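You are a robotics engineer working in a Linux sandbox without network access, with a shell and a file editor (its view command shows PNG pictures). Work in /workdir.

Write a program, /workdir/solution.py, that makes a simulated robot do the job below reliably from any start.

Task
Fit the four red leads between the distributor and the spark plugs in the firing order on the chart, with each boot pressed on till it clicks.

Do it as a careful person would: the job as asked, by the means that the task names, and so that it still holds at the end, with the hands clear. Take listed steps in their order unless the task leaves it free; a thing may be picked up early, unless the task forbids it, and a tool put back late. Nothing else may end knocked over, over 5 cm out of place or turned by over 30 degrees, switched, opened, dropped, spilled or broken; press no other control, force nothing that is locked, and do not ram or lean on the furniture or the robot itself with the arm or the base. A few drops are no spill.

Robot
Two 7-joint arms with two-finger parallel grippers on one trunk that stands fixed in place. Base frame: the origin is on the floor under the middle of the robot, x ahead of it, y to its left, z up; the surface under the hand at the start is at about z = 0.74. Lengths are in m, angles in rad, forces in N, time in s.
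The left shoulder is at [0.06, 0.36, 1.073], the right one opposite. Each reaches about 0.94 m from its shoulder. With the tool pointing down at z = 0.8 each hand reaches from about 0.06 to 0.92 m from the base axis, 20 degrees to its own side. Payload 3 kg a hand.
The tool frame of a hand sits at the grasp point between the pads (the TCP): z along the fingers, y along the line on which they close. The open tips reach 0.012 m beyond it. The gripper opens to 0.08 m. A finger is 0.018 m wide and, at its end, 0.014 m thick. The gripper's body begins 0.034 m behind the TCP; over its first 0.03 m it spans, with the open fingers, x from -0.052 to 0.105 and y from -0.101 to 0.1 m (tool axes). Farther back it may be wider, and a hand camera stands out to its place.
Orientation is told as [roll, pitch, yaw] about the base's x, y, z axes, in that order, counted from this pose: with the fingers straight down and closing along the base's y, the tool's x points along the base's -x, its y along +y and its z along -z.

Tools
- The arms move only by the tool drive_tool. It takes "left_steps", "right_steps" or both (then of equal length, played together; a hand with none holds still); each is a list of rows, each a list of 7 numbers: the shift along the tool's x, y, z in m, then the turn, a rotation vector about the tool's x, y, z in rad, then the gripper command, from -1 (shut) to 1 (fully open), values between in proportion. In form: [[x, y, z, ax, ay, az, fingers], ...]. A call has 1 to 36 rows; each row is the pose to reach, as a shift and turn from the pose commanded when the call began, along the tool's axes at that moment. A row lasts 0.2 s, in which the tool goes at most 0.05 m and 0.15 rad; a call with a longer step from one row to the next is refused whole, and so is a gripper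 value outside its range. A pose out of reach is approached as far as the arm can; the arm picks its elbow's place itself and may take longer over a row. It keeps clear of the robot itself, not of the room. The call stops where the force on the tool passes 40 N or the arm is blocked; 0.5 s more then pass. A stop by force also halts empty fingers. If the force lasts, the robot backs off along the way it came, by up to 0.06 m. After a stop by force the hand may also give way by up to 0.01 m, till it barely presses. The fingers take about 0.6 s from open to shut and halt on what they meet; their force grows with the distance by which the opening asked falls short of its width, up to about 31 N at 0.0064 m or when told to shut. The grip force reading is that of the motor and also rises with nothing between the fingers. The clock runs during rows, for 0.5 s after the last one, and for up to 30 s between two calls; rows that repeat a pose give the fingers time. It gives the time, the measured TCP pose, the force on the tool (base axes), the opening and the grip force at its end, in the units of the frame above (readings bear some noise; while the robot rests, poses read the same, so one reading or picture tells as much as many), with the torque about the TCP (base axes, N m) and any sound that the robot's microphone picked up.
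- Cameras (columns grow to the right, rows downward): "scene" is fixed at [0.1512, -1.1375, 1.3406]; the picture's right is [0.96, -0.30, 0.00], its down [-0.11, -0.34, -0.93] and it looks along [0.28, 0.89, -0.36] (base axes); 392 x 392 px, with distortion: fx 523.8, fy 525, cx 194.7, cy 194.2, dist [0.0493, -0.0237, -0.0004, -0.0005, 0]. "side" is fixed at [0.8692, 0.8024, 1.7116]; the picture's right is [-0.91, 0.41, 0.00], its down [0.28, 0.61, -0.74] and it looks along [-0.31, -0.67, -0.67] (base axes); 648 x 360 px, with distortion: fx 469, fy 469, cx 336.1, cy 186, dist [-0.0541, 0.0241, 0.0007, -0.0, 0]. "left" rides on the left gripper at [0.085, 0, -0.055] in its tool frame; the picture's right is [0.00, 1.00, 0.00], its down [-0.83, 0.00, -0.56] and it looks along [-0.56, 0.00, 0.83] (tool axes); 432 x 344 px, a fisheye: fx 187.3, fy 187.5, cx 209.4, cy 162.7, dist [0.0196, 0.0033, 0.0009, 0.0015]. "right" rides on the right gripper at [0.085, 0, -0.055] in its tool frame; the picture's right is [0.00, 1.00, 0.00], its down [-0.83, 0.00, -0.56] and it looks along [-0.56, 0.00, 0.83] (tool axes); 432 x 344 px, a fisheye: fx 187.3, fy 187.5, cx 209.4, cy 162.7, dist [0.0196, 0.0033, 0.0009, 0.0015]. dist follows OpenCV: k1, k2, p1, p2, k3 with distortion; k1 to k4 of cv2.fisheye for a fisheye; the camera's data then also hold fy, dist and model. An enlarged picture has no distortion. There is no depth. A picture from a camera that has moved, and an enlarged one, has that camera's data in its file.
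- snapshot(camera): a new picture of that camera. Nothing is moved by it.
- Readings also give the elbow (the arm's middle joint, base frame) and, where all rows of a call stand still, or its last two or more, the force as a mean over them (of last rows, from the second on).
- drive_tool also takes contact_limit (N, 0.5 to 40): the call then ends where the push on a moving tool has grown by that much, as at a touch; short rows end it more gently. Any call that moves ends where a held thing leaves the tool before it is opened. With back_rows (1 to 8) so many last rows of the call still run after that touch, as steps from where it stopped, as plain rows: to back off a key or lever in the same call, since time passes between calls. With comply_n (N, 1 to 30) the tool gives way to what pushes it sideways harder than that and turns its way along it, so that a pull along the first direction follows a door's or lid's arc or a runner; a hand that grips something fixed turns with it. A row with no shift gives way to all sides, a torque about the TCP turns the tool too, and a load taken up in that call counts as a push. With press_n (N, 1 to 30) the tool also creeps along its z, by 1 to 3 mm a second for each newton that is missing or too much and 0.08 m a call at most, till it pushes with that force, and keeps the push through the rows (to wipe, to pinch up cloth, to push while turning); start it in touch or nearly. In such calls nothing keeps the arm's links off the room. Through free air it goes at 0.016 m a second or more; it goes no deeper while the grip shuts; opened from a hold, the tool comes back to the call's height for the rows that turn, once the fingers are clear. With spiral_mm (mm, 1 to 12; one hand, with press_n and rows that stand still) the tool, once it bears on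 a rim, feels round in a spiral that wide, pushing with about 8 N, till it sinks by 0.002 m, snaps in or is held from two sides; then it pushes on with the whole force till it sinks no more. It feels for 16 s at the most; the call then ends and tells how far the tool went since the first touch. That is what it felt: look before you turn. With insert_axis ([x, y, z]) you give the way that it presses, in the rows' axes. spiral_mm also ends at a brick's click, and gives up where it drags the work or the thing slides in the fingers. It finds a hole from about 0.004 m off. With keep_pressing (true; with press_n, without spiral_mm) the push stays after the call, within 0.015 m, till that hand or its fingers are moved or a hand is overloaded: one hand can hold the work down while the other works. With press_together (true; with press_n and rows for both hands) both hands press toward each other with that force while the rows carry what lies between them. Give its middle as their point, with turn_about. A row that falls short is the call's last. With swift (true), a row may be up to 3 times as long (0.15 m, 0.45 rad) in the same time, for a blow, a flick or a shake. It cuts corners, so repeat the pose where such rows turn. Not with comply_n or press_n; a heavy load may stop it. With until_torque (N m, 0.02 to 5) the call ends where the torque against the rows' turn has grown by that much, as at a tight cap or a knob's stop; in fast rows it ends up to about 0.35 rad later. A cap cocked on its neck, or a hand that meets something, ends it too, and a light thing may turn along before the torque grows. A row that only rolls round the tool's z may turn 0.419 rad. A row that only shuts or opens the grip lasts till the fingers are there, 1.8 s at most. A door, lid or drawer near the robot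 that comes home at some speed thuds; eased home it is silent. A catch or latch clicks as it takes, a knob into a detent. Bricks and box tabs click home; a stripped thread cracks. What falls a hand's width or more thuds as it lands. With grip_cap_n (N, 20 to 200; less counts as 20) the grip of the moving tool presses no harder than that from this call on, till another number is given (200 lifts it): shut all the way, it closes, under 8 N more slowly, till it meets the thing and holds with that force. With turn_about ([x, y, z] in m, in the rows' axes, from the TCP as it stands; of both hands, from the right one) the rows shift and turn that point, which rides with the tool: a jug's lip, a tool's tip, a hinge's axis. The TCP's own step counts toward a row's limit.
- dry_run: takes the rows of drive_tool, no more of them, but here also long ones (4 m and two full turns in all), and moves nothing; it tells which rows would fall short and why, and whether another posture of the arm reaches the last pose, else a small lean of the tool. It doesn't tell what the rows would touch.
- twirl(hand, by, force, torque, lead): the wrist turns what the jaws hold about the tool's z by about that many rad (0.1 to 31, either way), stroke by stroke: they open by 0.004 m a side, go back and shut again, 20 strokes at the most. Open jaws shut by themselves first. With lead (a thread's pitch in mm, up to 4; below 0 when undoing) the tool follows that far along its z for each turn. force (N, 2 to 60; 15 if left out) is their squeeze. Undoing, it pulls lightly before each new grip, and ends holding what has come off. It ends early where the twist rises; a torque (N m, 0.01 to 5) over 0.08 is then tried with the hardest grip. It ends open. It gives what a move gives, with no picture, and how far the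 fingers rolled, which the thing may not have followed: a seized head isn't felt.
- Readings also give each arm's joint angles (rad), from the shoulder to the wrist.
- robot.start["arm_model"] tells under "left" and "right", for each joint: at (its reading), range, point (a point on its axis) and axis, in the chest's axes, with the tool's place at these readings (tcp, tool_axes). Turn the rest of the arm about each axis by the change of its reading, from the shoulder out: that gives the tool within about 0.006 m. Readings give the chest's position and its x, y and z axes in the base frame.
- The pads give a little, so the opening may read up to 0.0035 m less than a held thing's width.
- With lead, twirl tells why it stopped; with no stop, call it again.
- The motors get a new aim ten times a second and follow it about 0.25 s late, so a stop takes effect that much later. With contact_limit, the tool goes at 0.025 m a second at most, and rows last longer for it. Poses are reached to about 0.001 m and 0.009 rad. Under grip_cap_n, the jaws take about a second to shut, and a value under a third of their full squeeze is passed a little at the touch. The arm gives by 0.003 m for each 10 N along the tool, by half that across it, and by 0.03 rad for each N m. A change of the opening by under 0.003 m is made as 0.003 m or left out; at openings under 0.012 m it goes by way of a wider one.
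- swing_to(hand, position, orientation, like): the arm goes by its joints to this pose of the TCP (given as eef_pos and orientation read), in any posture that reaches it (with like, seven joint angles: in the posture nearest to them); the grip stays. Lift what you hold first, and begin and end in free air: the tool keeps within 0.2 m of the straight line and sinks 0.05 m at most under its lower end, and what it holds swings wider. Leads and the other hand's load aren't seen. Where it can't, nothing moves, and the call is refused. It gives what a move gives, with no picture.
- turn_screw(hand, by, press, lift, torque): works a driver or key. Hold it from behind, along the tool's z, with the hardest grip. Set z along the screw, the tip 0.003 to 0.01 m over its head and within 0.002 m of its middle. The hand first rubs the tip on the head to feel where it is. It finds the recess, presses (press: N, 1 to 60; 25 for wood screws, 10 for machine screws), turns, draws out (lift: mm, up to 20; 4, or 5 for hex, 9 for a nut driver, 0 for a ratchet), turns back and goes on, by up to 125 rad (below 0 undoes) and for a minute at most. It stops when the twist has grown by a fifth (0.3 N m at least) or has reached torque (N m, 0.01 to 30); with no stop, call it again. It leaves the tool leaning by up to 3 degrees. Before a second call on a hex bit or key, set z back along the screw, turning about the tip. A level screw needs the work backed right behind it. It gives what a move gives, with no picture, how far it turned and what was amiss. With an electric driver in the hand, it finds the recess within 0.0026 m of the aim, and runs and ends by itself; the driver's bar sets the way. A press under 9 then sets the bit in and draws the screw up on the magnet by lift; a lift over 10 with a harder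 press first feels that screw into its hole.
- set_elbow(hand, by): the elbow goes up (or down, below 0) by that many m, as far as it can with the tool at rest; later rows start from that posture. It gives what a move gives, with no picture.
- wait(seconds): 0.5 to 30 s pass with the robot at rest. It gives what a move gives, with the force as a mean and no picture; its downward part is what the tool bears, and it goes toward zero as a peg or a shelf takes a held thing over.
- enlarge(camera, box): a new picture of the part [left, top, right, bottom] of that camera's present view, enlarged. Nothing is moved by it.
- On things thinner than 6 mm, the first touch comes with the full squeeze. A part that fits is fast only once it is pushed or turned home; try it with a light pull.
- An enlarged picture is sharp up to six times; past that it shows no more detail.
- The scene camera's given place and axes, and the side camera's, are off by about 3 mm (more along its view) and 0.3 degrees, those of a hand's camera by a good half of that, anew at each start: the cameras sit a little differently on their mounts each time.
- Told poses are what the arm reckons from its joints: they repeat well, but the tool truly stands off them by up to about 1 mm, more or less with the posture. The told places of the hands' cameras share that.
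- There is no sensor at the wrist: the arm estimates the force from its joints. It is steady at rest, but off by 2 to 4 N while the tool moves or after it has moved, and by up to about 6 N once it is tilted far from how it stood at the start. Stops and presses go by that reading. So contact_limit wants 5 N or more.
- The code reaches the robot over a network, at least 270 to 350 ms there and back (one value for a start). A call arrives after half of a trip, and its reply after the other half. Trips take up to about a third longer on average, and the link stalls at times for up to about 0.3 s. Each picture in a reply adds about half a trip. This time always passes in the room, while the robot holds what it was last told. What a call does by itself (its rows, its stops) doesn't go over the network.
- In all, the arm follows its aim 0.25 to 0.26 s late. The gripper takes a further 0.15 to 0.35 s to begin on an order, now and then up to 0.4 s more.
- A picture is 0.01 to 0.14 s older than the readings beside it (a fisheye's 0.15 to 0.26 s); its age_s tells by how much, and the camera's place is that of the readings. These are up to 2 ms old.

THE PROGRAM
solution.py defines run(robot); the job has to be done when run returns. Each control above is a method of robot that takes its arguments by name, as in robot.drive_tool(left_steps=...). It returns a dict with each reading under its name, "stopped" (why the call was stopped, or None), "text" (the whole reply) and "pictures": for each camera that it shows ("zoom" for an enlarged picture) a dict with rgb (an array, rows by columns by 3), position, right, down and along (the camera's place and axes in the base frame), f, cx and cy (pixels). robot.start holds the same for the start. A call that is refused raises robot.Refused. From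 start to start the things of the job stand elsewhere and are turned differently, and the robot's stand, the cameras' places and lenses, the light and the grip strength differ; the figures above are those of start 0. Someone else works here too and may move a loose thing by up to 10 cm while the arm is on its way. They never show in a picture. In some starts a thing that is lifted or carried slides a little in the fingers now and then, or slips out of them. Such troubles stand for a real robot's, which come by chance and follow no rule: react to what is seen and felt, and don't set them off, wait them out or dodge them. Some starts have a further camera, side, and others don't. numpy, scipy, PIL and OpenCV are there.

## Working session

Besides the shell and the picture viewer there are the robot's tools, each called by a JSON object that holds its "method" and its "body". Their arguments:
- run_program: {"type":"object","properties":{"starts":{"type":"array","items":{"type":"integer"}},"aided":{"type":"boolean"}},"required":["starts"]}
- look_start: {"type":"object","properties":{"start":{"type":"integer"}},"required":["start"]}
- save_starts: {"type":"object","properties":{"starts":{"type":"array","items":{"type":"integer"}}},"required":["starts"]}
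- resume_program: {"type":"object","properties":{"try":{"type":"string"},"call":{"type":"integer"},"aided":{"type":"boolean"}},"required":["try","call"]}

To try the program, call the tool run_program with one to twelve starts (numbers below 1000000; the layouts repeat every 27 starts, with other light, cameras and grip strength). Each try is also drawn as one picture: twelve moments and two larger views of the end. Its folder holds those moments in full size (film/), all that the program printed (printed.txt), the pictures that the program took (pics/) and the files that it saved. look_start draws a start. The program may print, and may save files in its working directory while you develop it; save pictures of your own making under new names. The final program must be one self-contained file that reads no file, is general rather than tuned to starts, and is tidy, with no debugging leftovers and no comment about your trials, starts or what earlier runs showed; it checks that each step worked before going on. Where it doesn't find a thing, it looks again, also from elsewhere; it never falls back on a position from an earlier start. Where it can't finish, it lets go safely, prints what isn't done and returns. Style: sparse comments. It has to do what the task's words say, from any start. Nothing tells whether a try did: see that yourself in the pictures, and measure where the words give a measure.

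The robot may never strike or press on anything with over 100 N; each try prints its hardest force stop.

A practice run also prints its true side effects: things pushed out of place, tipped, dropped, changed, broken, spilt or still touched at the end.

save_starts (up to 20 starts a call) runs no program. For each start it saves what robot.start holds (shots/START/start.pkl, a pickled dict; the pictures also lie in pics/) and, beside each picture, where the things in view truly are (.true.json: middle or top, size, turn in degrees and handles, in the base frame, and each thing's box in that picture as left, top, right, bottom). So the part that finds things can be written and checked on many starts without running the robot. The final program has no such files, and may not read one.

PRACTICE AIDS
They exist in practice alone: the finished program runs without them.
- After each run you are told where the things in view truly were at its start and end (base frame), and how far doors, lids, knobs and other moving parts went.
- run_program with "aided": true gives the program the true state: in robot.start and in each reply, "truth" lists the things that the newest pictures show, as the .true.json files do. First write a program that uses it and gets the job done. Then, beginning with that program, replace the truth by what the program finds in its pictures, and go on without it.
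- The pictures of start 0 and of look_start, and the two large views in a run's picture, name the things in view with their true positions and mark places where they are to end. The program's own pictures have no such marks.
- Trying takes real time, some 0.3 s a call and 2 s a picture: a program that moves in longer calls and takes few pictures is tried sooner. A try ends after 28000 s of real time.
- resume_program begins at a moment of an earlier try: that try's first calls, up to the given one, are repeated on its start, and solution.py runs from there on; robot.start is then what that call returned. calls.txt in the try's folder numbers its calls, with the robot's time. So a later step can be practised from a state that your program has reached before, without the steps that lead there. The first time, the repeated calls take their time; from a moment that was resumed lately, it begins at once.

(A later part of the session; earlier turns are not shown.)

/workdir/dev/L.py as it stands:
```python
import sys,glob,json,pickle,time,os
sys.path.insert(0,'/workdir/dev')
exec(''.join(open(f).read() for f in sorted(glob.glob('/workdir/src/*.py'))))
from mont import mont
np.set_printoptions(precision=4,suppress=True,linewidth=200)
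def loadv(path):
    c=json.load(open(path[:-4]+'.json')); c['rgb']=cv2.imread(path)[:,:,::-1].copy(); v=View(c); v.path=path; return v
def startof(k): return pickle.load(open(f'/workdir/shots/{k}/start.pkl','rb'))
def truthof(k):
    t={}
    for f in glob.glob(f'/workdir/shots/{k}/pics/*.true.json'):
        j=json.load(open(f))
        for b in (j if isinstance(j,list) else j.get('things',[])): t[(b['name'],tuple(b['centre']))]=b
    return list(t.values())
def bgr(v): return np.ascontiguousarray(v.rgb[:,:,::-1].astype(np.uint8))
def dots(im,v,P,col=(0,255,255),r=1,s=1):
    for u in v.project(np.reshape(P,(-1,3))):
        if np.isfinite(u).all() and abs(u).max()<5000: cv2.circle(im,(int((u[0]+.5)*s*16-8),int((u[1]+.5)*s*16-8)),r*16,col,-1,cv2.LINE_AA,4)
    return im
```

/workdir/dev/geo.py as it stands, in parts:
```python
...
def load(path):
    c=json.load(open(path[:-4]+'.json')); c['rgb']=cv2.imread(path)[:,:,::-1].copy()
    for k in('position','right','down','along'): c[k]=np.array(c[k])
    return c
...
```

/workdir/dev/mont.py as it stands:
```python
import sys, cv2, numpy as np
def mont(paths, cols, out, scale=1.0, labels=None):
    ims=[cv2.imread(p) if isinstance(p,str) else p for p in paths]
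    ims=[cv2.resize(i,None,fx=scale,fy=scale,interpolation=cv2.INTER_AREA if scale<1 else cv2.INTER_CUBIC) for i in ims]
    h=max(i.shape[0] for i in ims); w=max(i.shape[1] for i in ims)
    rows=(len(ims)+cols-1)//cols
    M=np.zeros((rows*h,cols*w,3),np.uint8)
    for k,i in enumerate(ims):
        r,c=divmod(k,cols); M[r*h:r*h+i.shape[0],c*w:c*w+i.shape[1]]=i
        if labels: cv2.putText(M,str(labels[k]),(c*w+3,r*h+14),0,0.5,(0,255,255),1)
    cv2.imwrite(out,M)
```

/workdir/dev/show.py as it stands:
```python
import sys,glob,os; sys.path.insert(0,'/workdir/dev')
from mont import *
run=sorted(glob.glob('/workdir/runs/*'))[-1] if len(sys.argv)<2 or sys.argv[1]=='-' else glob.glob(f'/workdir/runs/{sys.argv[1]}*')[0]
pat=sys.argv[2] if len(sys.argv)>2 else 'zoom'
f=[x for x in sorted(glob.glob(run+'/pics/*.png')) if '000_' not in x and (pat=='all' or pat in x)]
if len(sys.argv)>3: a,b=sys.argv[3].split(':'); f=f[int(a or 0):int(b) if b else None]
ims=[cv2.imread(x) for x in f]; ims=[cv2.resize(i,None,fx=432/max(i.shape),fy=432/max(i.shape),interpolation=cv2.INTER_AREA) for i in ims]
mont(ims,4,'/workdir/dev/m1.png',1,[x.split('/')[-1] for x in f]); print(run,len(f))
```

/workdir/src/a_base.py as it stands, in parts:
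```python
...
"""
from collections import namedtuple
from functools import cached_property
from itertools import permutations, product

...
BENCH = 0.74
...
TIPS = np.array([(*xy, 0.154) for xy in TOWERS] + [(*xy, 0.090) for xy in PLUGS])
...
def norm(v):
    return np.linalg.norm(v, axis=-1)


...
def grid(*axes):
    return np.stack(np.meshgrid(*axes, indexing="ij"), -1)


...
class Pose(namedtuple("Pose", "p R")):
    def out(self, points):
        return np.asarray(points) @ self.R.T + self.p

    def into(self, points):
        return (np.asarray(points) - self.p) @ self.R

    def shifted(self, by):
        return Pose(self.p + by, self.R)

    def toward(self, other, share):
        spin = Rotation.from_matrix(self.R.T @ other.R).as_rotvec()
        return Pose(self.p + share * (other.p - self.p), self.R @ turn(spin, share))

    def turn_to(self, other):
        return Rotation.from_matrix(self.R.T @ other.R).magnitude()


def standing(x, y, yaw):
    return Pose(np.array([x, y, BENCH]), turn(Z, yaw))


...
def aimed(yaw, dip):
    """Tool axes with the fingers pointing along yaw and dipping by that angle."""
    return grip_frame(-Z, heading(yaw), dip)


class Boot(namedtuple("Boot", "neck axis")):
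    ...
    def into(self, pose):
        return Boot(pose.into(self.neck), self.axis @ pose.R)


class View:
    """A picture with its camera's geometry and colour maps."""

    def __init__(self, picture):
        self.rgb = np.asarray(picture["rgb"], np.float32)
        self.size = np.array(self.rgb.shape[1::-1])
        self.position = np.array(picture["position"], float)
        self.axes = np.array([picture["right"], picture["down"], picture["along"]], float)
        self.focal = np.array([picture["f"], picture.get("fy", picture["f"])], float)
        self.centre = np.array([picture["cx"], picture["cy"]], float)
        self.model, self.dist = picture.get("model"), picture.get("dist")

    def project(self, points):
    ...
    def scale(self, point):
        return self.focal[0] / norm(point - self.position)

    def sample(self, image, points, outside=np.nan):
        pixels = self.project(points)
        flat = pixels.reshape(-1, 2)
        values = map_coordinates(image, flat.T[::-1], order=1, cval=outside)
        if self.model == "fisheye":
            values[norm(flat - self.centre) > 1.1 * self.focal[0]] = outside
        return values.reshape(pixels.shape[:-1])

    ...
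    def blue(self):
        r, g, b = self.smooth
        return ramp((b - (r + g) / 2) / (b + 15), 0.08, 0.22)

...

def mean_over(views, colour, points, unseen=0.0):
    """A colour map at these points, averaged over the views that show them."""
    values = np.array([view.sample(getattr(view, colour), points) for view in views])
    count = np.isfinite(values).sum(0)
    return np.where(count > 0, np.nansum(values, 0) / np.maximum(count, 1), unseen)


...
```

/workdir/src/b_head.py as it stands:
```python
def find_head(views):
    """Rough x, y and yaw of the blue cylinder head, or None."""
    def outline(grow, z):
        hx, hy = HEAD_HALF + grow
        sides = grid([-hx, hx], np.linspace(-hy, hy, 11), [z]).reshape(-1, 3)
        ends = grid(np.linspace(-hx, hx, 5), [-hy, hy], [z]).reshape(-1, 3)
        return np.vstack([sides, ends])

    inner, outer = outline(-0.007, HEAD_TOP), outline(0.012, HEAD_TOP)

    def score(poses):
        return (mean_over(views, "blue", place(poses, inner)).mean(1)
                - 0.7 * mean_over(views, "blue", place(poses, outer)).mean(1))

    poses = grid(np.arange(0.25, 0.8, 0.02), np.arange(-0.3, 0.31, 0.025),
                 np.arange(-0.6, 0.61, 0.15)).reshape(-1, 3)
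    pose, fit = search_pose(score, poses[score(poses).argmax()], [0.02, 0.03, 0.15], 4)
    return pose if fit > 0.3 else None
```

View /workdir/dev/m1.png

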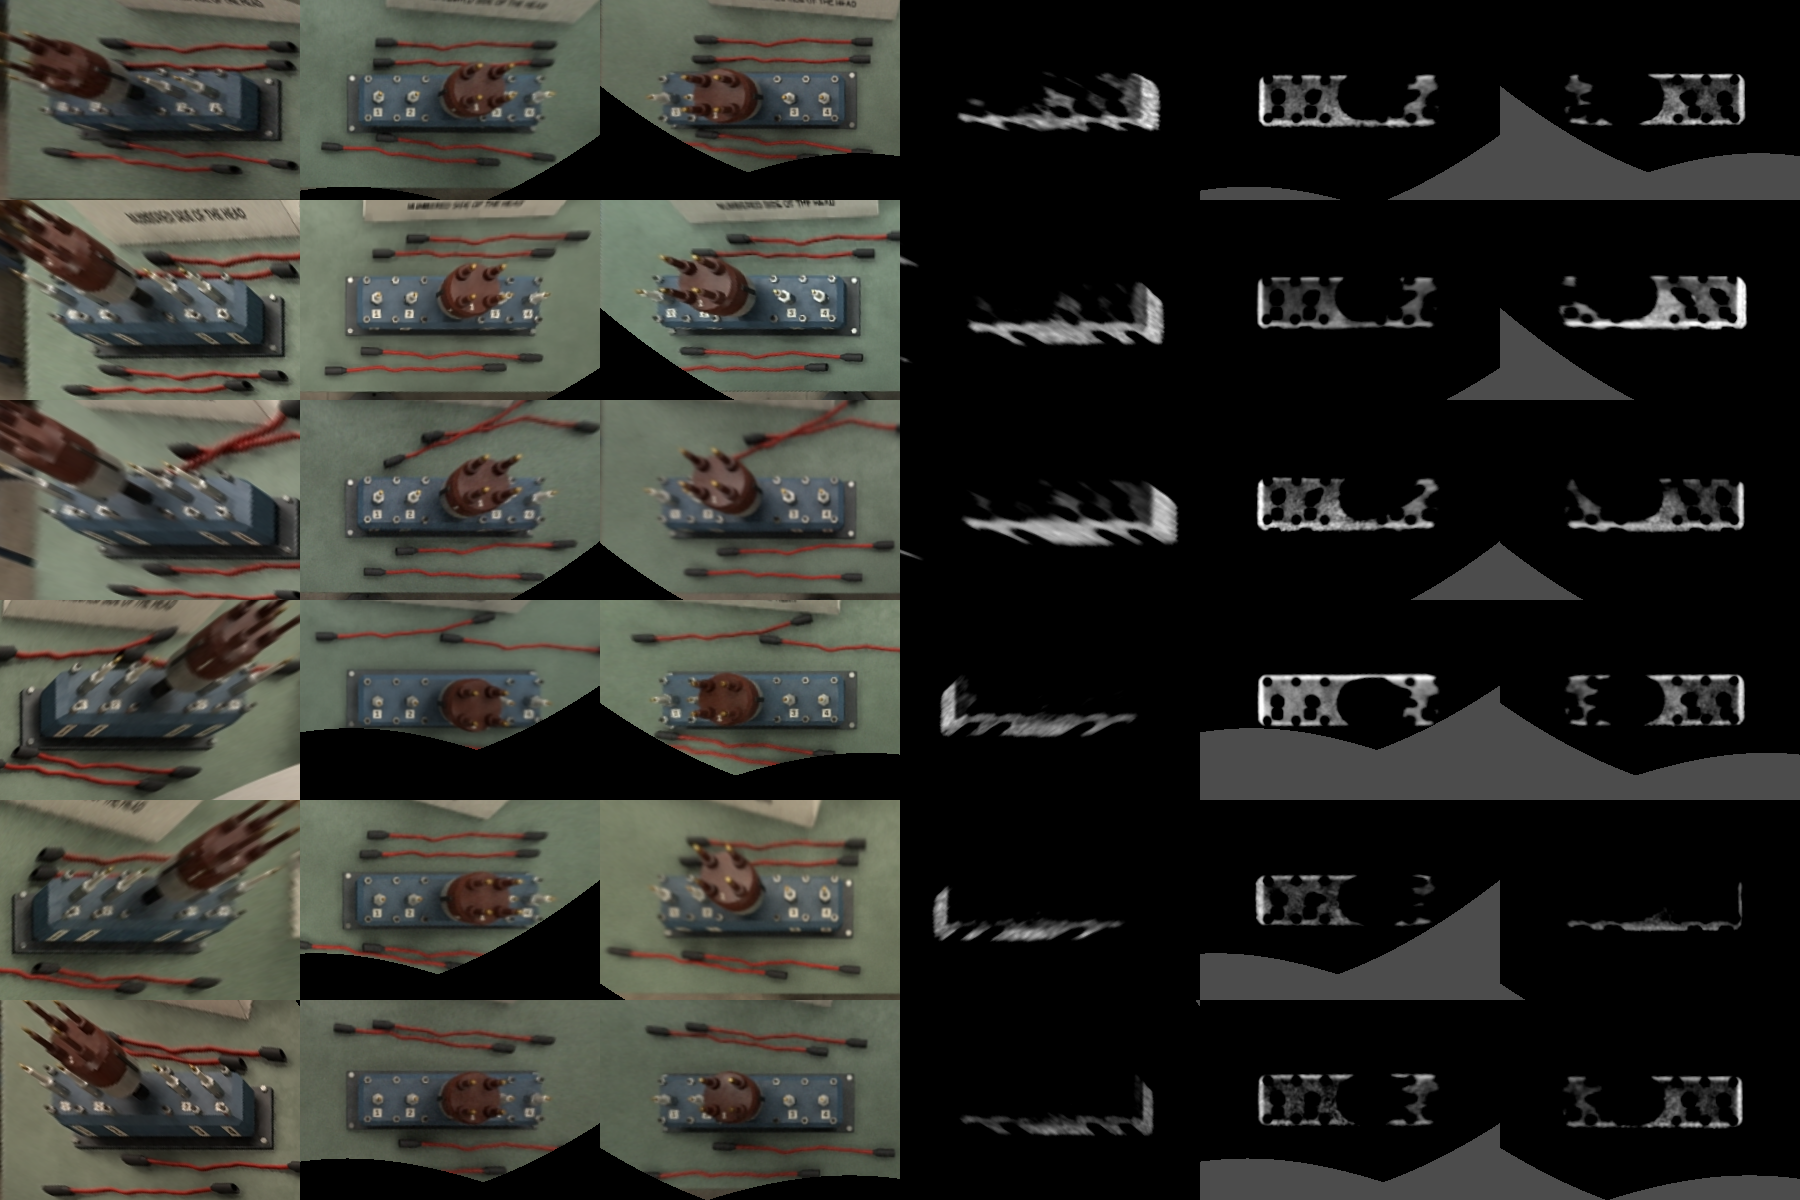

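```bash
cd /workdir; python3 - <<'E'
s=open('src/a_base.py').read()
s=s.replace('''    def __init__(self, picture):
        self.rgb = np.asarray(picture["rgb"], np.float32)
''','''    def __init__(self, picture, gains=1.0):
        self.rgb = (picture["rgb"] * gains).astype(np.float32)
''')
s=s.replace('''def mean_over(''','''def white_balance(picture):
    """Channel gains that take a camera's colour cast off the green bench."""
    view = View(picture)
    spots = grid(np.arange(0.3, 0.8, 0.01), np.arange(-0.45, 0.3, 0.01), [BENCH]).reshape(-1, 3)
    colours = np.array([view.sample(channel, spots) for channel in view.smooth]).T
    colours = colours[colours.min(1) > 25]
    if len(colours) < 200:
        return np.ones(3)
    chroma = colours / colours[:, 1:2]
    greyness = chroma.sum(1)
    green = np.median(chroma[greyness < np.median(greyness)], axis=0)
    return np.clip(np.array([0.82, 1.0, 0.85]) / green, 0.75, 1.3)


def mean_over(''')
open('src/a_base.py','w').write(s)
E
cat > dev/t1.py <<'E'
from L import *
ims=[]
for k in range(27):
    s=startof(k); G=[white_balance(s['pictures'][c]) for c in ('scene','left','right')]; vs=[View(s['pictures'][c],g) for c,g in zip(('scene','left','right'),G)]
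    t=time.time(); h=find_head(vs); h1=find_head(vs[:1]); print(k,h,h1,np.round(np.array(G)[:,[0,2]].ravel(),2))
E
cd dev; python3 t1.py; grep -h -A12 -m1 'dry' ../runs/*/printed.txt | head -30; python3 - <<'E'
import pickle
s=pickle.load(open('/workdir/shots/0/start.pkl','rb')); print(s.keys()); print(s['arm_model']['right'])
E
```

```text
0 [ 0.5514 -0.0566 -0.0056] [ 0.55   -0.0794 -0.0326] [0.88 1.   0.93 1.   0.9  1.  ]
1 [ 0.5411 -0.0546  0.    ] [ 0.525 -0.077 -0.05 ] [0.89 0.93 0.9  0.96 0.9  0.92]
2 [0.3997 0.015  0.0281] [0.3991 0.0239 0.0275] [0.93 0.97 0.96 0.94 0.93 0.96]
3 [ 0.372   0.0407 -0.0096] [0.3811 0.038  0.0454] [0.92 0.96 0.93 0.93 0.95 0.94]
4 [ 0.4953 -0.0518  0.0056] [ 0.4943 -0.0294  0.0124] [0.96 0.95 0.95 0.98 1.   0.94]
5 [ 0.5426 -0.0535 -0.0056] [ 0.5257 -0.0905 -0.0899] [0.88 1.   0.9  1.01 0.94 0.98]
6 [ 0.5917 -0.008   0.    ] [0.5841 0.0393 0.0546] [0.93 0.99 0.9  1.02 0.91 1.  ]
7 [ 0.5477 -0.0556  0.0271] [ 0.5241 -0.0141  0.    ] [0.97 0.96 0.9  1.02 0.9  1.03]
8 [ 0.4944 -0.0565  0.0056] [ 0.4814 -0.0911 -0.0679] [0.93 0.93 0.93 0.96 0.89 0.99]
9 [ 0.5463 -0.0555  0.0169] [ 0.5143 -0.0886 -0.051 ] [0.91 0.96 0.91 0.97 0.89 0.99]
10 [ 0.4967 -0.013   0.0331] [ 0.4929 -0.008   0.0454] [0.94 0.94 0.95 0.94 0.98 0.93]
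11 [ 0.5444 -0.0546  0.    ] [ 0.5232 -0.0089 -0.0046] [0.9  0.96 0.91 0.96 0.91 0.94]
12 [ 0.5411 -0.0465 -0.0046] [ 0.5233 -0.1161 -0.101 ] [0.87 0.98 0.9  0.98 0.89 0.98]
13 [ 0.545  -0.0616  0.    ] [ 0.541  -0.0224  0.0353] [0.93 0.98 0.91 0.95 0.93 0.96]
14 [ 0.5456 -0.0564  0.    ] [ 0.549  -0.0666 -0.0624] [0.89 0.97 0.9  1.   0.86 1.01]
15 [ 0.5456 -0.0514 -0.0101] [ 0.53   -0.037   0.0478] [0.93 0.97 0.9  1.   0.9  1.01]
16 [ 0.5518 -0.0545 -0.0192] [ 0.5499 -0.013   0.0472] [0.87 1.03 0.92 0.99 0.92 1.03]
17 [0.402  0.003  0.0124] [0.4009 0.0241 0.0219] [0.92 0.96 0.93 0.96 0.96 0.92]
18 None [ 0.465  -0.1214  0.1046] [0.88 0.95 0.94 0.95 0.94 0.95]
19 None [ 0.518  -0.0896 -0.0229] [0.97 0.93 0.91 0.98 0.92 0.97]
20 [ 0.5433 -0.0475 -0.0056] [ 0.5276 -0.0034  0.0729] [0.88 1.06 0.9  1.03 0.87 1.06]
21 [ 0.545  -0.0556 -0.0124] [ 0.543  -0.083  -0.0675] [0.89 0.97 0.88 1.   0.89 1.01]
22 [ 0.5476 -0.0545  0.0124] [ 0.5384 -0.0714 -0.0832] [0.82 1.04 0.88 1.01 0.9  1.02]
23 [ 0.5447 -0.064   0.0124] [ 0.5239 -0.0775 -0.0056] [0.93 0.96 0.94 0.97 0.9  1.  ]
24 [0.5947 0.0025 0.0056] [0.5864 0.0456 0.0849] [0.92 1.02 0.91 1.03 0.92 1.01]
25 [ 0.542  -0.0474  0.0046] [ 0.5443 -0.0911 -0.0219] [0.89 1.   1.   0.93 0.93 0.99]
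26 [ 0.5436 -0.013   0.0203] [ 0.5477 -0.0125  0.0725] [0.93 0.98 0.95 0.97 0.92 0.98]
dict_keys(['stopped', 'text', 't', 'left_eef_pos', 'left_orientation', 'left_force', 'left_ft_torque', 'left_finger_gap', 'left_gripper_force', 'left_joint angles', 'left_elbow', 'right_eef_pos', 'right_orientation', 'right_force', 'right_ft_torque', 'right_finger_gap', 'right_gripper_force', 'right_joint angles', 'right_elbow', 'chest position', 'chest axes', 'pictures', 'arm_model'])
{'at': [0.0829, 0.05794, 0.0836, 2.03994, -0.00559, 1.04406, 0.16965], 'range': [[-2.86234, 2.86234], [-1.72788, 1.72788], [-2.86234, 2.86234], [0.10472, 3.03687], [-2.86234, 2.86234], [-0.57596, 3.12414], [-3.64774, 2.07694]], 'point': [[0.06, -0.36, 0.0], [0.06, -0.36, 0.0], [0.0782, -0.3585, 0.3155], [0.1595, -0.3448, 0.3107], [0.5276, -0.2824, 0.1889], [0.5276, -0.2824, 0.1889], [0.6143, -0.2675, 0.0819]], 'axis': [[0.0, 0.0, 1.0], [-0.0829, 0.9966, 0.0], [0.0577, 0.0048, 0.9983], [-0.1657, 0.9862, 0.0048], [0.852, 0.1456, -0.5029], [-0.1685, 0.9857, 0.0], [-0.0002, 0.0, -1.0]], 'slides': [False, False, False, False, False, False, False], 'tcp': [0.6143, -0.2675, -0.0181], 'tool_axes': [[-1.0, 0.0003, 0.0002], [0.0003, 1.0, 0.0], [-0.0002, 0.0, -1.0]]}
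```

```bash
cd /workdir; python3 - <<'E'
s=open('src/a_base.py').read()
s=s.replace("np.array([0.82, 1.0, 0.85])","np.array([0.90, 1.0, 0.87])").replace("(b + 15), 0.08, 0.22)","(b + 15), 0.04, 0.14)")
s=s.replace("from collections import namedtuple\n","from collections import namedtuple\nfrom copy import copy\n")
open('src/a_base.py','w').write(s)
s=open('src/b_head.py').read()
s=s.replace("fit > 0.3","fit > 0.2")
open('src/b_head.py','w').write(s)
E
cat > src/m_rig.py <<'E'
class Arm:
    def __init__(self, name, side):
        self.name, self.side = name, side
        self.fingers = 1.0
        self.boot = None

    def read(self, reply):
        tilt = Rotation.from_euler("xyz", reply[f"{self.name}_orientation"]).as_matrix()
        self.pose = Pose(np.array(reply[f"{self.name}_eef_pos"]), tilt @ np.diag([-1.0, 1.0, -1.0]))
        self.gap = reply[f"{self.name}_finger_gap"]
        self.force = np.array(reply[f"{self.name}_force"])

    @property
    def inward(self):
        return -self.side * np.pi / 2


class Rig:
    """The robot's controls, in base-frame poses."""

    def __init__(self, robot):
        self.robot = robot
        self.arms = self.left, self.right = Arm("left", 1), Arm("right", -1)
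        self.read(robot.start)
        pictures = robot.start["pictures"]
        self.gains = {name: white_balance(picture) for name, picture in pictures.items()}
        self.first = {name: View(picture, self.gains[name]) for name, picture in pictures.items()}
        self.first_pose = {arm.name: arm.pose for arm in self.arms}
        self.fixed = [name for name in pictures if name not in self.first_pose]

    def read(self, reply):
        for arm in self.arms:
            arm.read(reply)
        return reply

    def other(self, arm):
        return self.left if arm is self.right else self.right

    @staticmethod
    def rows(tracks):
        steps = {}
        for arm, track in tracks.items():
            steps[f"{arm.name}_steps"] = [
                [*arm.pose.into(pose.p).tolist(),
                 *Rotation.from_matrix(arm.pose.R.T @ pose.R).as_rotvec().tolist(), arm.fingers]
                for pose in track]
        return steps

    def send(self, tracks, **options):
        return self.read(self.robot.drive_tool(**self.rows(tracks), **options))

    def move(self, paths, step=0.04, **options):
        """Straight lines through each arm's poses, in step; True if all arrived."""
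        legs = max(map(len, paths.values()))
        tracks = {arm: [arm.pose] for arm in paths}
        for leg in range(legs):
            ends = {arm: (tracks[arm][-1], path[min(leg, len(path) - 1)]) for arm, path in paths.items()}
            count = int(np.ceil(max(max(norm(b.p - a.p) / step, a.turn_to(b) / 0.12, 0.1)
                                    for a, b in ends.values())))
            for arm, (a, b) in ends.items():
                tracks[arm] += [a.toward(b, k / count) for k in range(1, count + 1)]
        tracks = {arm: track[1:] + track[-1:] for arm, track in tracks.items()}
        for first in range(0, len(tracks[arm]), 18):
            part = {arm: track[first:first + 18] for arm, track in tracks.items()}
            if self.send(part, **options)["stopped"]:
                return False
            if any(norm(arm.pose.p - track[-1].p) > 0.008 or arm.pose.turn_to(track[-1]) > 0.03
                   for arm, track in part.items()):
                return False
        return True

    def set_gap(self, arm, gap):
        arm.fingers = float(np.clip(gap / 0.04 - 1, -1, 1))
        return self.send({arm: [arm.pose] * 3})

    def wait(self, seconds):
        return self.read(self.robot.wait(seconds=seconds))

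    def lens(self, camera):
        """The camera's geometry as it stands now."""
        view = copy(self.first[camera])
        if camera in self.first_pose:
            then, now = self.first_pose[camera], getattr(self, camera).pose
            view.position = now.out(then.into(view.position))
            view.axes = view.axes @ then.R @ now.R.T
        return view

    def look(self, camera, points=None, margin=0.0):
        """A new picture, enlarged to take in the points with that margin in metres."""
        if points is not None:
            lens = self.lens(camera)
            points = np.reshape(points, (-1, 3))
            pixels = lens.project(points)
            low, high = pixels.min(0), pixels.max(0)
            half = (high - low).max() / 2 + margin * lens.scale(points.mean(0))
            half = min(half, lens.size.min() / 2 - 1)
            centre = np.clip((low + high) / 2, half, lens.size - half)
            box = np.round([*(centre - half), *(centre + half)]).astype(int).tolist()
            picture = self.robot.enlarge(camera=camera, box=box)["pictures"]["zoom"]
        else:
            picture = self.robot.snapshot(camera=camera)["pictures"][camera]
        return View(picture, self.gains[camera])


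E
cat > dev/x1.py <<'E'
def run(robot):
    rig=Rig(robot); L,R=rig.arms
    h=find_head([rig.first[c] for c in ('scene','left','right')])
    if h is None: h=np.array([0.54,-0.05,0])
    H=standing(*h); print(h.round(3))
    for k,dx in enumerate((-0.1,0.1)):
        P={a:[Pose(H.out([dx,a.side*0.22,0.36]),aimed(a.inward,np.radians(100)))] for a in rig.arms}
        ok=rig.move(P)
        print(ok,rig.left.pose.p.round(3),rig.right.pose.p.round(3))
        for a in rig.arms:
            rig.look(a.name)
            rig.look(a.name,H.out(TIPS[TIPS[:,1]*a.side>-0.03]),0.03)
            if k==0: rig.look(a.name,H.out([0.26,0,0.13]),0.24)
    if abs(robot.start['left_eef_pos'][0]-0.553)<1e-3:
        for pose in (Pose(H.out([0,-0.15,0.1]),aimed(2.0,0.65)),Pose(H.out([-0.2,0,0.1]),aimed(0.0,0.2)),Pose(H.out([0.5,0,0.1]),aimed(3.0,0.2))):
            r=robot.dry_run(**rig.rows({R:[pose.shifted(0.1*Z),pose]})); print({k:v for k,v in r.items() if k!='pictures'})
E
cat > dev/build.sh <<'E'
#!/bin/bash
cd /workdir; cat src/*.py > solution.py
for f in "$@"; do cat dev/$f.py >> solution.py; done
python3 -m py_compile solution.py
E
chmod +x dev/build.sh; dev/build.sh x1
```

```text
(no output)
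```

{"method": "run_program", "body": {"starts": [0,2,7,19]}}

```text
start 0: the program ran to its end; ended at 13 s after 15 calls; force stops 0; side effects: none; picture: runs/012_start0/film.png
truly, at the start (base frame, m): red plug lead middle [0.435, 0.021, 0.744]; lead boot middle [0.454, 0.192, 0.749], turned -8.0 degrees; lead boot middle [0.421, -0.15, 0.749], turned -105.0 degrees; red plug lead middle [0.454, -0.1, 0.744]; lead boot middle [0.473, 0.071, 0.749], turned 24.0 degrees; lead boot middle [0.432, -0.271, 0.749], turned 149.0 degrees; red plug lead middle [0.641, -0.094, 0.744]; lead boot middle [0.641, 0.078, 0.749], turned -5.0 degrees; lead boot middle [0.641, -0.266, 0.749], turned -8.0 degrees; red plug lead middle [0.683, -0.099, 0.744]; lead boot middle [0.685, 0.073, 0.749], turned -6.0 degrees; lead boot middle [0.68, -0.271, 0.749], turned -176.0 degrees; firing order chart middle [0.846, -0.145, 0.873], turned -95.0 degrees
truly, at the end (base frame, m): red plug lead middle [0.435, 0.021, 0.744]; lead boot middle [0.454, 0.192, 0.749], turned -8.0 degrees; lead boot middle [0.421, -0.15, 0.749], turned -105.0 degrees; red plug lead middle [0.454, -0.1, 0.744]; lead boot middle [0.473, 0.071, 0.749], turned 24.0 degrees; lead boot middle [0.432, -0.271, 0.749], turned 149.0 degrees; red plug lead middle [0.641, -0.094, 0.744]; lead boot middle [0.641, 0.078, 0.749], turned -5.0 degrees; lead boot middle [0.641, -0.266, 0.749], turned -8.0 degrees; red plug lead middle [0.683, -0.099, 0.744]; lead boot middle [0.685, 0.073, 0.749], turned -6.0 degrees; lead boot middle [0.68, -0.271, 0.749], turned -176.0 degrees; firing order chart middle [0.846, -0.145, 0.873], turned -95.0 degrees
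[ 0.548 -0.055 -0.005]
True [0.448 0.165 1.1  ] [ 0.446 -0.275  1.1  ]
True [0.649 0.165 1.1  ] [ 0.647 -0.276  1.1  ]
{'stopped': None, 'text': 'every row is in reach', 'every row is in reach': ''}
{'stopped': None, 'text': "right hand would fall short: row 1, 2 (row 1: the arm would meet the robot's body; short by 0.077 m and 0.401 rad; another posture of the arm reaches the last pose)", 'right hand would fall short': "row 1, 2 (row 1: the arm would meet the robot's body; short by 0.077 m and 0.401 rad; another posture of the arm reaches the last pose)"}
{'stopped': None, 'text': 'right hand would fall short: row 1, 2 (row 1: the arm is stretched; short by 0.344 m and 1.431 rad; no clear posture reaches the last pose from here)', 'right hand would fall short': 'row 1, 2 (row 1: the arm is stretched; short by 0.344 m and 1.431 rad; no clear posture reaches the last pose from here)'}

start 2: the program ran to its end; ended at 11 s after 12 calls; force stops 0; side effects: none; picture: runs/012_start2/film.png
truly, at the start (base frame, m): red plug lead middle [0.26, 0.132, 0.744]; lead boot middle [0.253, 0.304, 0.749], turned -2.0 degrees; lead boot middle [0.268, -0.04, 0.749], turned -5.0 degrees; red plug lead middle [0.295, 0.064, 0.744]; lead boot middle [0.284, 0.236, 0.749], turned -2.0 degrees; lead boot middle [0.306, -0.107, 0.749], turned -172.0 degrees; red plug lead middle [0.547, 0.039, 0.751]; lead boot middle [0.485, 0.199, 0.749], turned 23.0 degrees; lead boot middle [0.576, -0.129, 0.75], turned -175.0 degrees; red plug lead middle [0.519, -0.12, 0.744]; lead boot middle [0.589, 0.037, 0.749], turned 23.0 degrees; lead boot middle [0.463, -0.282, 0.749], turned 163.0 degrees; firing order chart middle [0.703, -0.014, 0.873], turned -96.0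 degrees; brown mailer right lid wing middle [0.722, -0.442, 0.741], turned to 0.0 degrees (shut 90.0, open 0.0)
truly, at the end (base frame, m): red plug lead middle [0.26, 0.132, 0.744]; lead boot middle [0.253, 0.304, 0.749], turned -2.0 degrees; lead boot middle [0.268, -0.04, 0.749], turned -5.0 degrees; red plug lead middle [0.295, 0.064, 0.744]; lead boot middle [0.284, 0.236, 0.749], turned -2.0 degrees; lead boot middle [0.306, -0.107, 0.749], turned -172.0 degrees; red plug lead middle [0.547, 0.039, 0.751]; lead boot middle [0.485, 0.199, 0.749], turned 23.0 degrees; lead boot middle [0.576, -0.129, 0.75], turned -175.0 degrees; red plug lead middle [0.519, -0.12, 0.744]; lead boot middle [0.589, 0.037, 0.749], turned 23.0 degrees; lead boot middle [0.463, -0.282, 0.749], turned 163.0 degrees; firing order chart middle [0.703, -0.014, 0.873], turned -96.0 degrees
truly, parts that move: brown mailer right lid wing turns from 90 (shut) to 0 (open) degrees: 0 at the start, 0 to 0 on the way, 0 at the end
[0.4   0.015 0.033]
True [0.293 0.232 1.099] [ 0.307 -0.209  1.1  ]
True [0.494 0.238 1.101] [ 0.507 -0.202  1.1  ]

start 7: the program ran to its end; ended at 12 s after 12 calls; force stops 0; side effects: none; picture: runs/012_start7/film.png
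truly, at the start (base frame, m): red plug lead middle [0.44, 0.256, 0.742]; lead boot middle [0.53, 0.395, 0.708], turned -21.0 degrees; lead boot middle [0.339, 0.118, 0.74], turned 143.0 degrees; red plug lead middle [0.43, 0.054, 0.745]; lead boot middle [0.397, 0.223, 0.752], turned -18.0 degrees; lead boot middle [0.465, -0.115, 0.749], turned -168.0 degrees; red plug lead middle [0.676, 0.037, 0.744]; lead boot middle [0.679, 0.209, 0.749], turned -5.0 degrees; lead boot middle [0.674, -0.135, 0.749], turned -8.0 degrees; red plug lead middle [0.697, -0.034, 0.744]; lead boot middle [0.708, 0.138, 0.749], turned -9.0 degrees; lead boot middle [0.687, -0.206, 0.749], turned -179.0 degrees; firing order chart middle [0.851, -0.019, 0.873], turned -94.0 degrees
truly, at the end (base frame, m): red plug lead middle [0.44, 0.256, 0.742]; lead boot middle [0.53, 0.395, 0.708], turned -21.0 degrees; lead boot middle [0.339, 0.118, 0.74], turned 143.0 degrees; red plug lead middle [0.43, 0.054, 0.745]; lead boot middle [0.397, 0.223, 0.752], turned -18.0 degrees; lead boot middle [0.465, -0.115, 0.749], turned -168.0 degrees; red plug lead middle [0.676, 0.037, 0.744]; lead boot middle [0.679, 0.209, 0.749], turned -5.0 degrees; lead boot middle [0.674, -0.135, 0.749], turned -8.0 degrees; red plug lead middle [0.697, -0.034, 0.744]; lead boot middle [0.708, 0.138, 0.749], turned -9.0 degrees; lead boot middle [0.687, -0.206, 0.749], turned -179.0 degrees; firing order chart middle [0.851, -0.019, 0.873], turned -94.0 degrees
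[ 0.548 -0.054  0.033]
True [0.441 0.163 1.1  ] [ 0.455 -0.277  1.1  ]
True [0.64  0.169 1.099] [ 0.655 -0.27   1.099]

start 19: the program ran to its end; ended at 12 s after 12 calls; force stops 0; side effects: none; picture: runs/012_start19/film.png
truly, at the start (base frame, m): red plug lead middle [0.405, -0.088, 0.744]; lead boot middle [0.415, 0.084, 0.749], turned -8.0 degrees; lead boot middle [0.395, -0.259, 0.749], turned -11.0 degrees; red plug lead middle [0.454, -0.081, 0.744]; lead boot middle [0.454, 0.091, 0.749], turned -6.0 degrees; lead boot middle [0.454, -0.253, 0.749], turned -176.0 degrees; red plug lead middle [0.596, -0.093, 0.791]; lead boot middle [0.687, 0.046, 0.754], turned -22.0 degrees; lead boot middle [0.478, -0.214, 0.79], turned 127.0 degrees; red plug lead middle [0.69, -0.173, 0.744]; lead boot middle [0.728, -0.005, 0.749], turned 29.0 degrees; lead boot middle [0.646, -0.339, 0.749], turned 143.0 degrees; firing order chart middle [0.867, -0.09, 0.873], turned -94.0 degrees
truly, at the end (base frame, m): red plug lead middle [0.405, -0.088, 0.744]; lead boot middle [0.415, 0.084, 0.749], turned -8.0 degrees; lead boot middle [0.395, -0.259, 0.749], turned -11.0 degrees; red plug lead middle [0.454, -0.081, 0.744]; lead boot middle [0.454, 0.091, 0.749], turned -6.0 degrees; lead boot middle [0.454, -0.253, 0.749], turned -176.0 degrees; red plug lead middle [0.596, -0.093, 0.791]; lead boot middle [0.687, 0.046, 0.754], turned -22.0 degrees; lead boot middle [0.478, -0.214, 0.79], turned 127.0 degrees; red plug lead middle [0.69, -0.173, 0.744]; lead boot middle [0.728, -0.005, 0.749], turned 29.0 degrees; lead boot middle [0.646, -0.339, 0.749], turned 143.0 degrees; firing order chart middle [0.867, -0.09, 0.873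], turned -94.0 degrees
[ 0.541 -0.065  0.005]
True [0.44  0.155 1.1  ] [ 0.442 -0.285  1.1  ]
True [0.64  0.156 1.1  ] [ 0.642 -0.284  1.099]
```

```bash
cd /workdir; python3 dev/show.py 012_start19 all; ls runs/012_start19/pics | head -30
```

```text
/workdir/runs/012_start19 10
000_left.json
000_left.png
000_right.json
000_right.png
000_scene.json
000_scene.png
000_side.json
000_side.png
002_left.json
002_left.png
003_zoom.json
003_zoom.png
004_zoom.json
004_zoom.png
006_right.json
006_right.png
007_zoom.json
007_zoom.png
008_zoom.json
008_zoom.png
010_left.json
010_left.png
011_zoom.json
011_zoom.png
013_right.json
013_right.png
014_zoom.json
014_zoom.png
```

View /workdir/dev/m1.png

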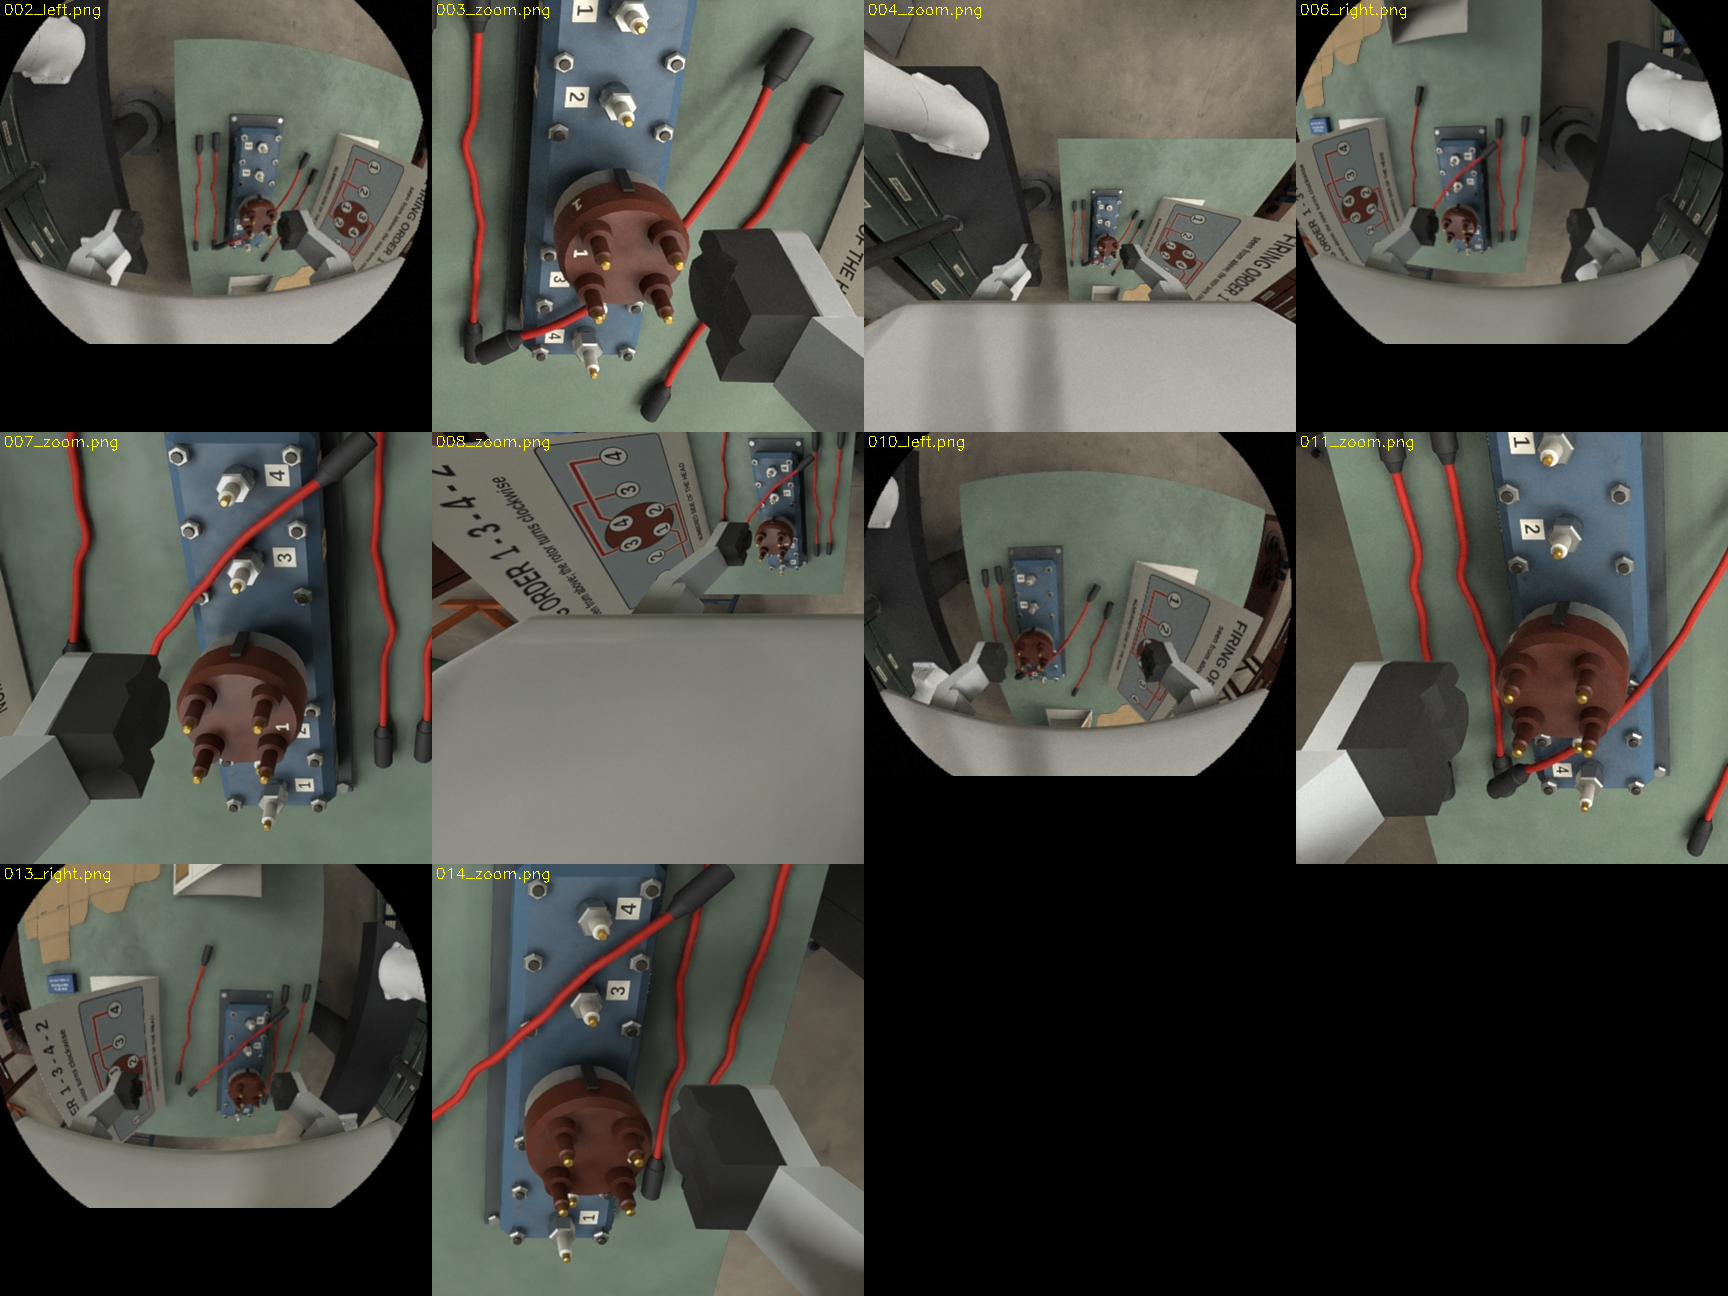

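```bash
cd /workdir; cat > dev/x1.py <<'E'
def run(robot):
    rig=Rig(robot); L,R=rig.arms
    ok=rig.move({a:[Pose(np.array([0.38,a.side*0.2-0.0,1.12]),aimed(0,np.radians(70)))] for a in rig.arms})
    vs=[rig.look(a.name) for a in rig.arms]
    h=find_head(vs)
    print(ok,h)
    if h is None: h=np.array([0.54,-0.05,0])
    H=standing(*h)
    for a in rig.arms:
        rig.look(a.name,H.out([0.26,0,0.12]),0.26)
        rig.look(a.name,H.out(TIPS),0.03)
    for k,dx in enumerate((-0.06,0.06)):
        P={a:[Pose(H.out([dx*a.side,a.side*0.24,0.36]),aimed(a.inward,np.radians(90)))] for a in rig.arms}
        ok=rig.move(P)
        if not ok: print('FAIL',rig.left.pose.p.round(3),rig.right.pose.p.round(3))
        for a in rig.arms:
            rig.look(a.name)
            if k==0: rig.look(a.name,H.out(TIPS[TIPS[:,1]*a.side>-0.03]),0.03)
    rig.look('scene')
E
dev/build.sh x1
```

```text
(no output)
```

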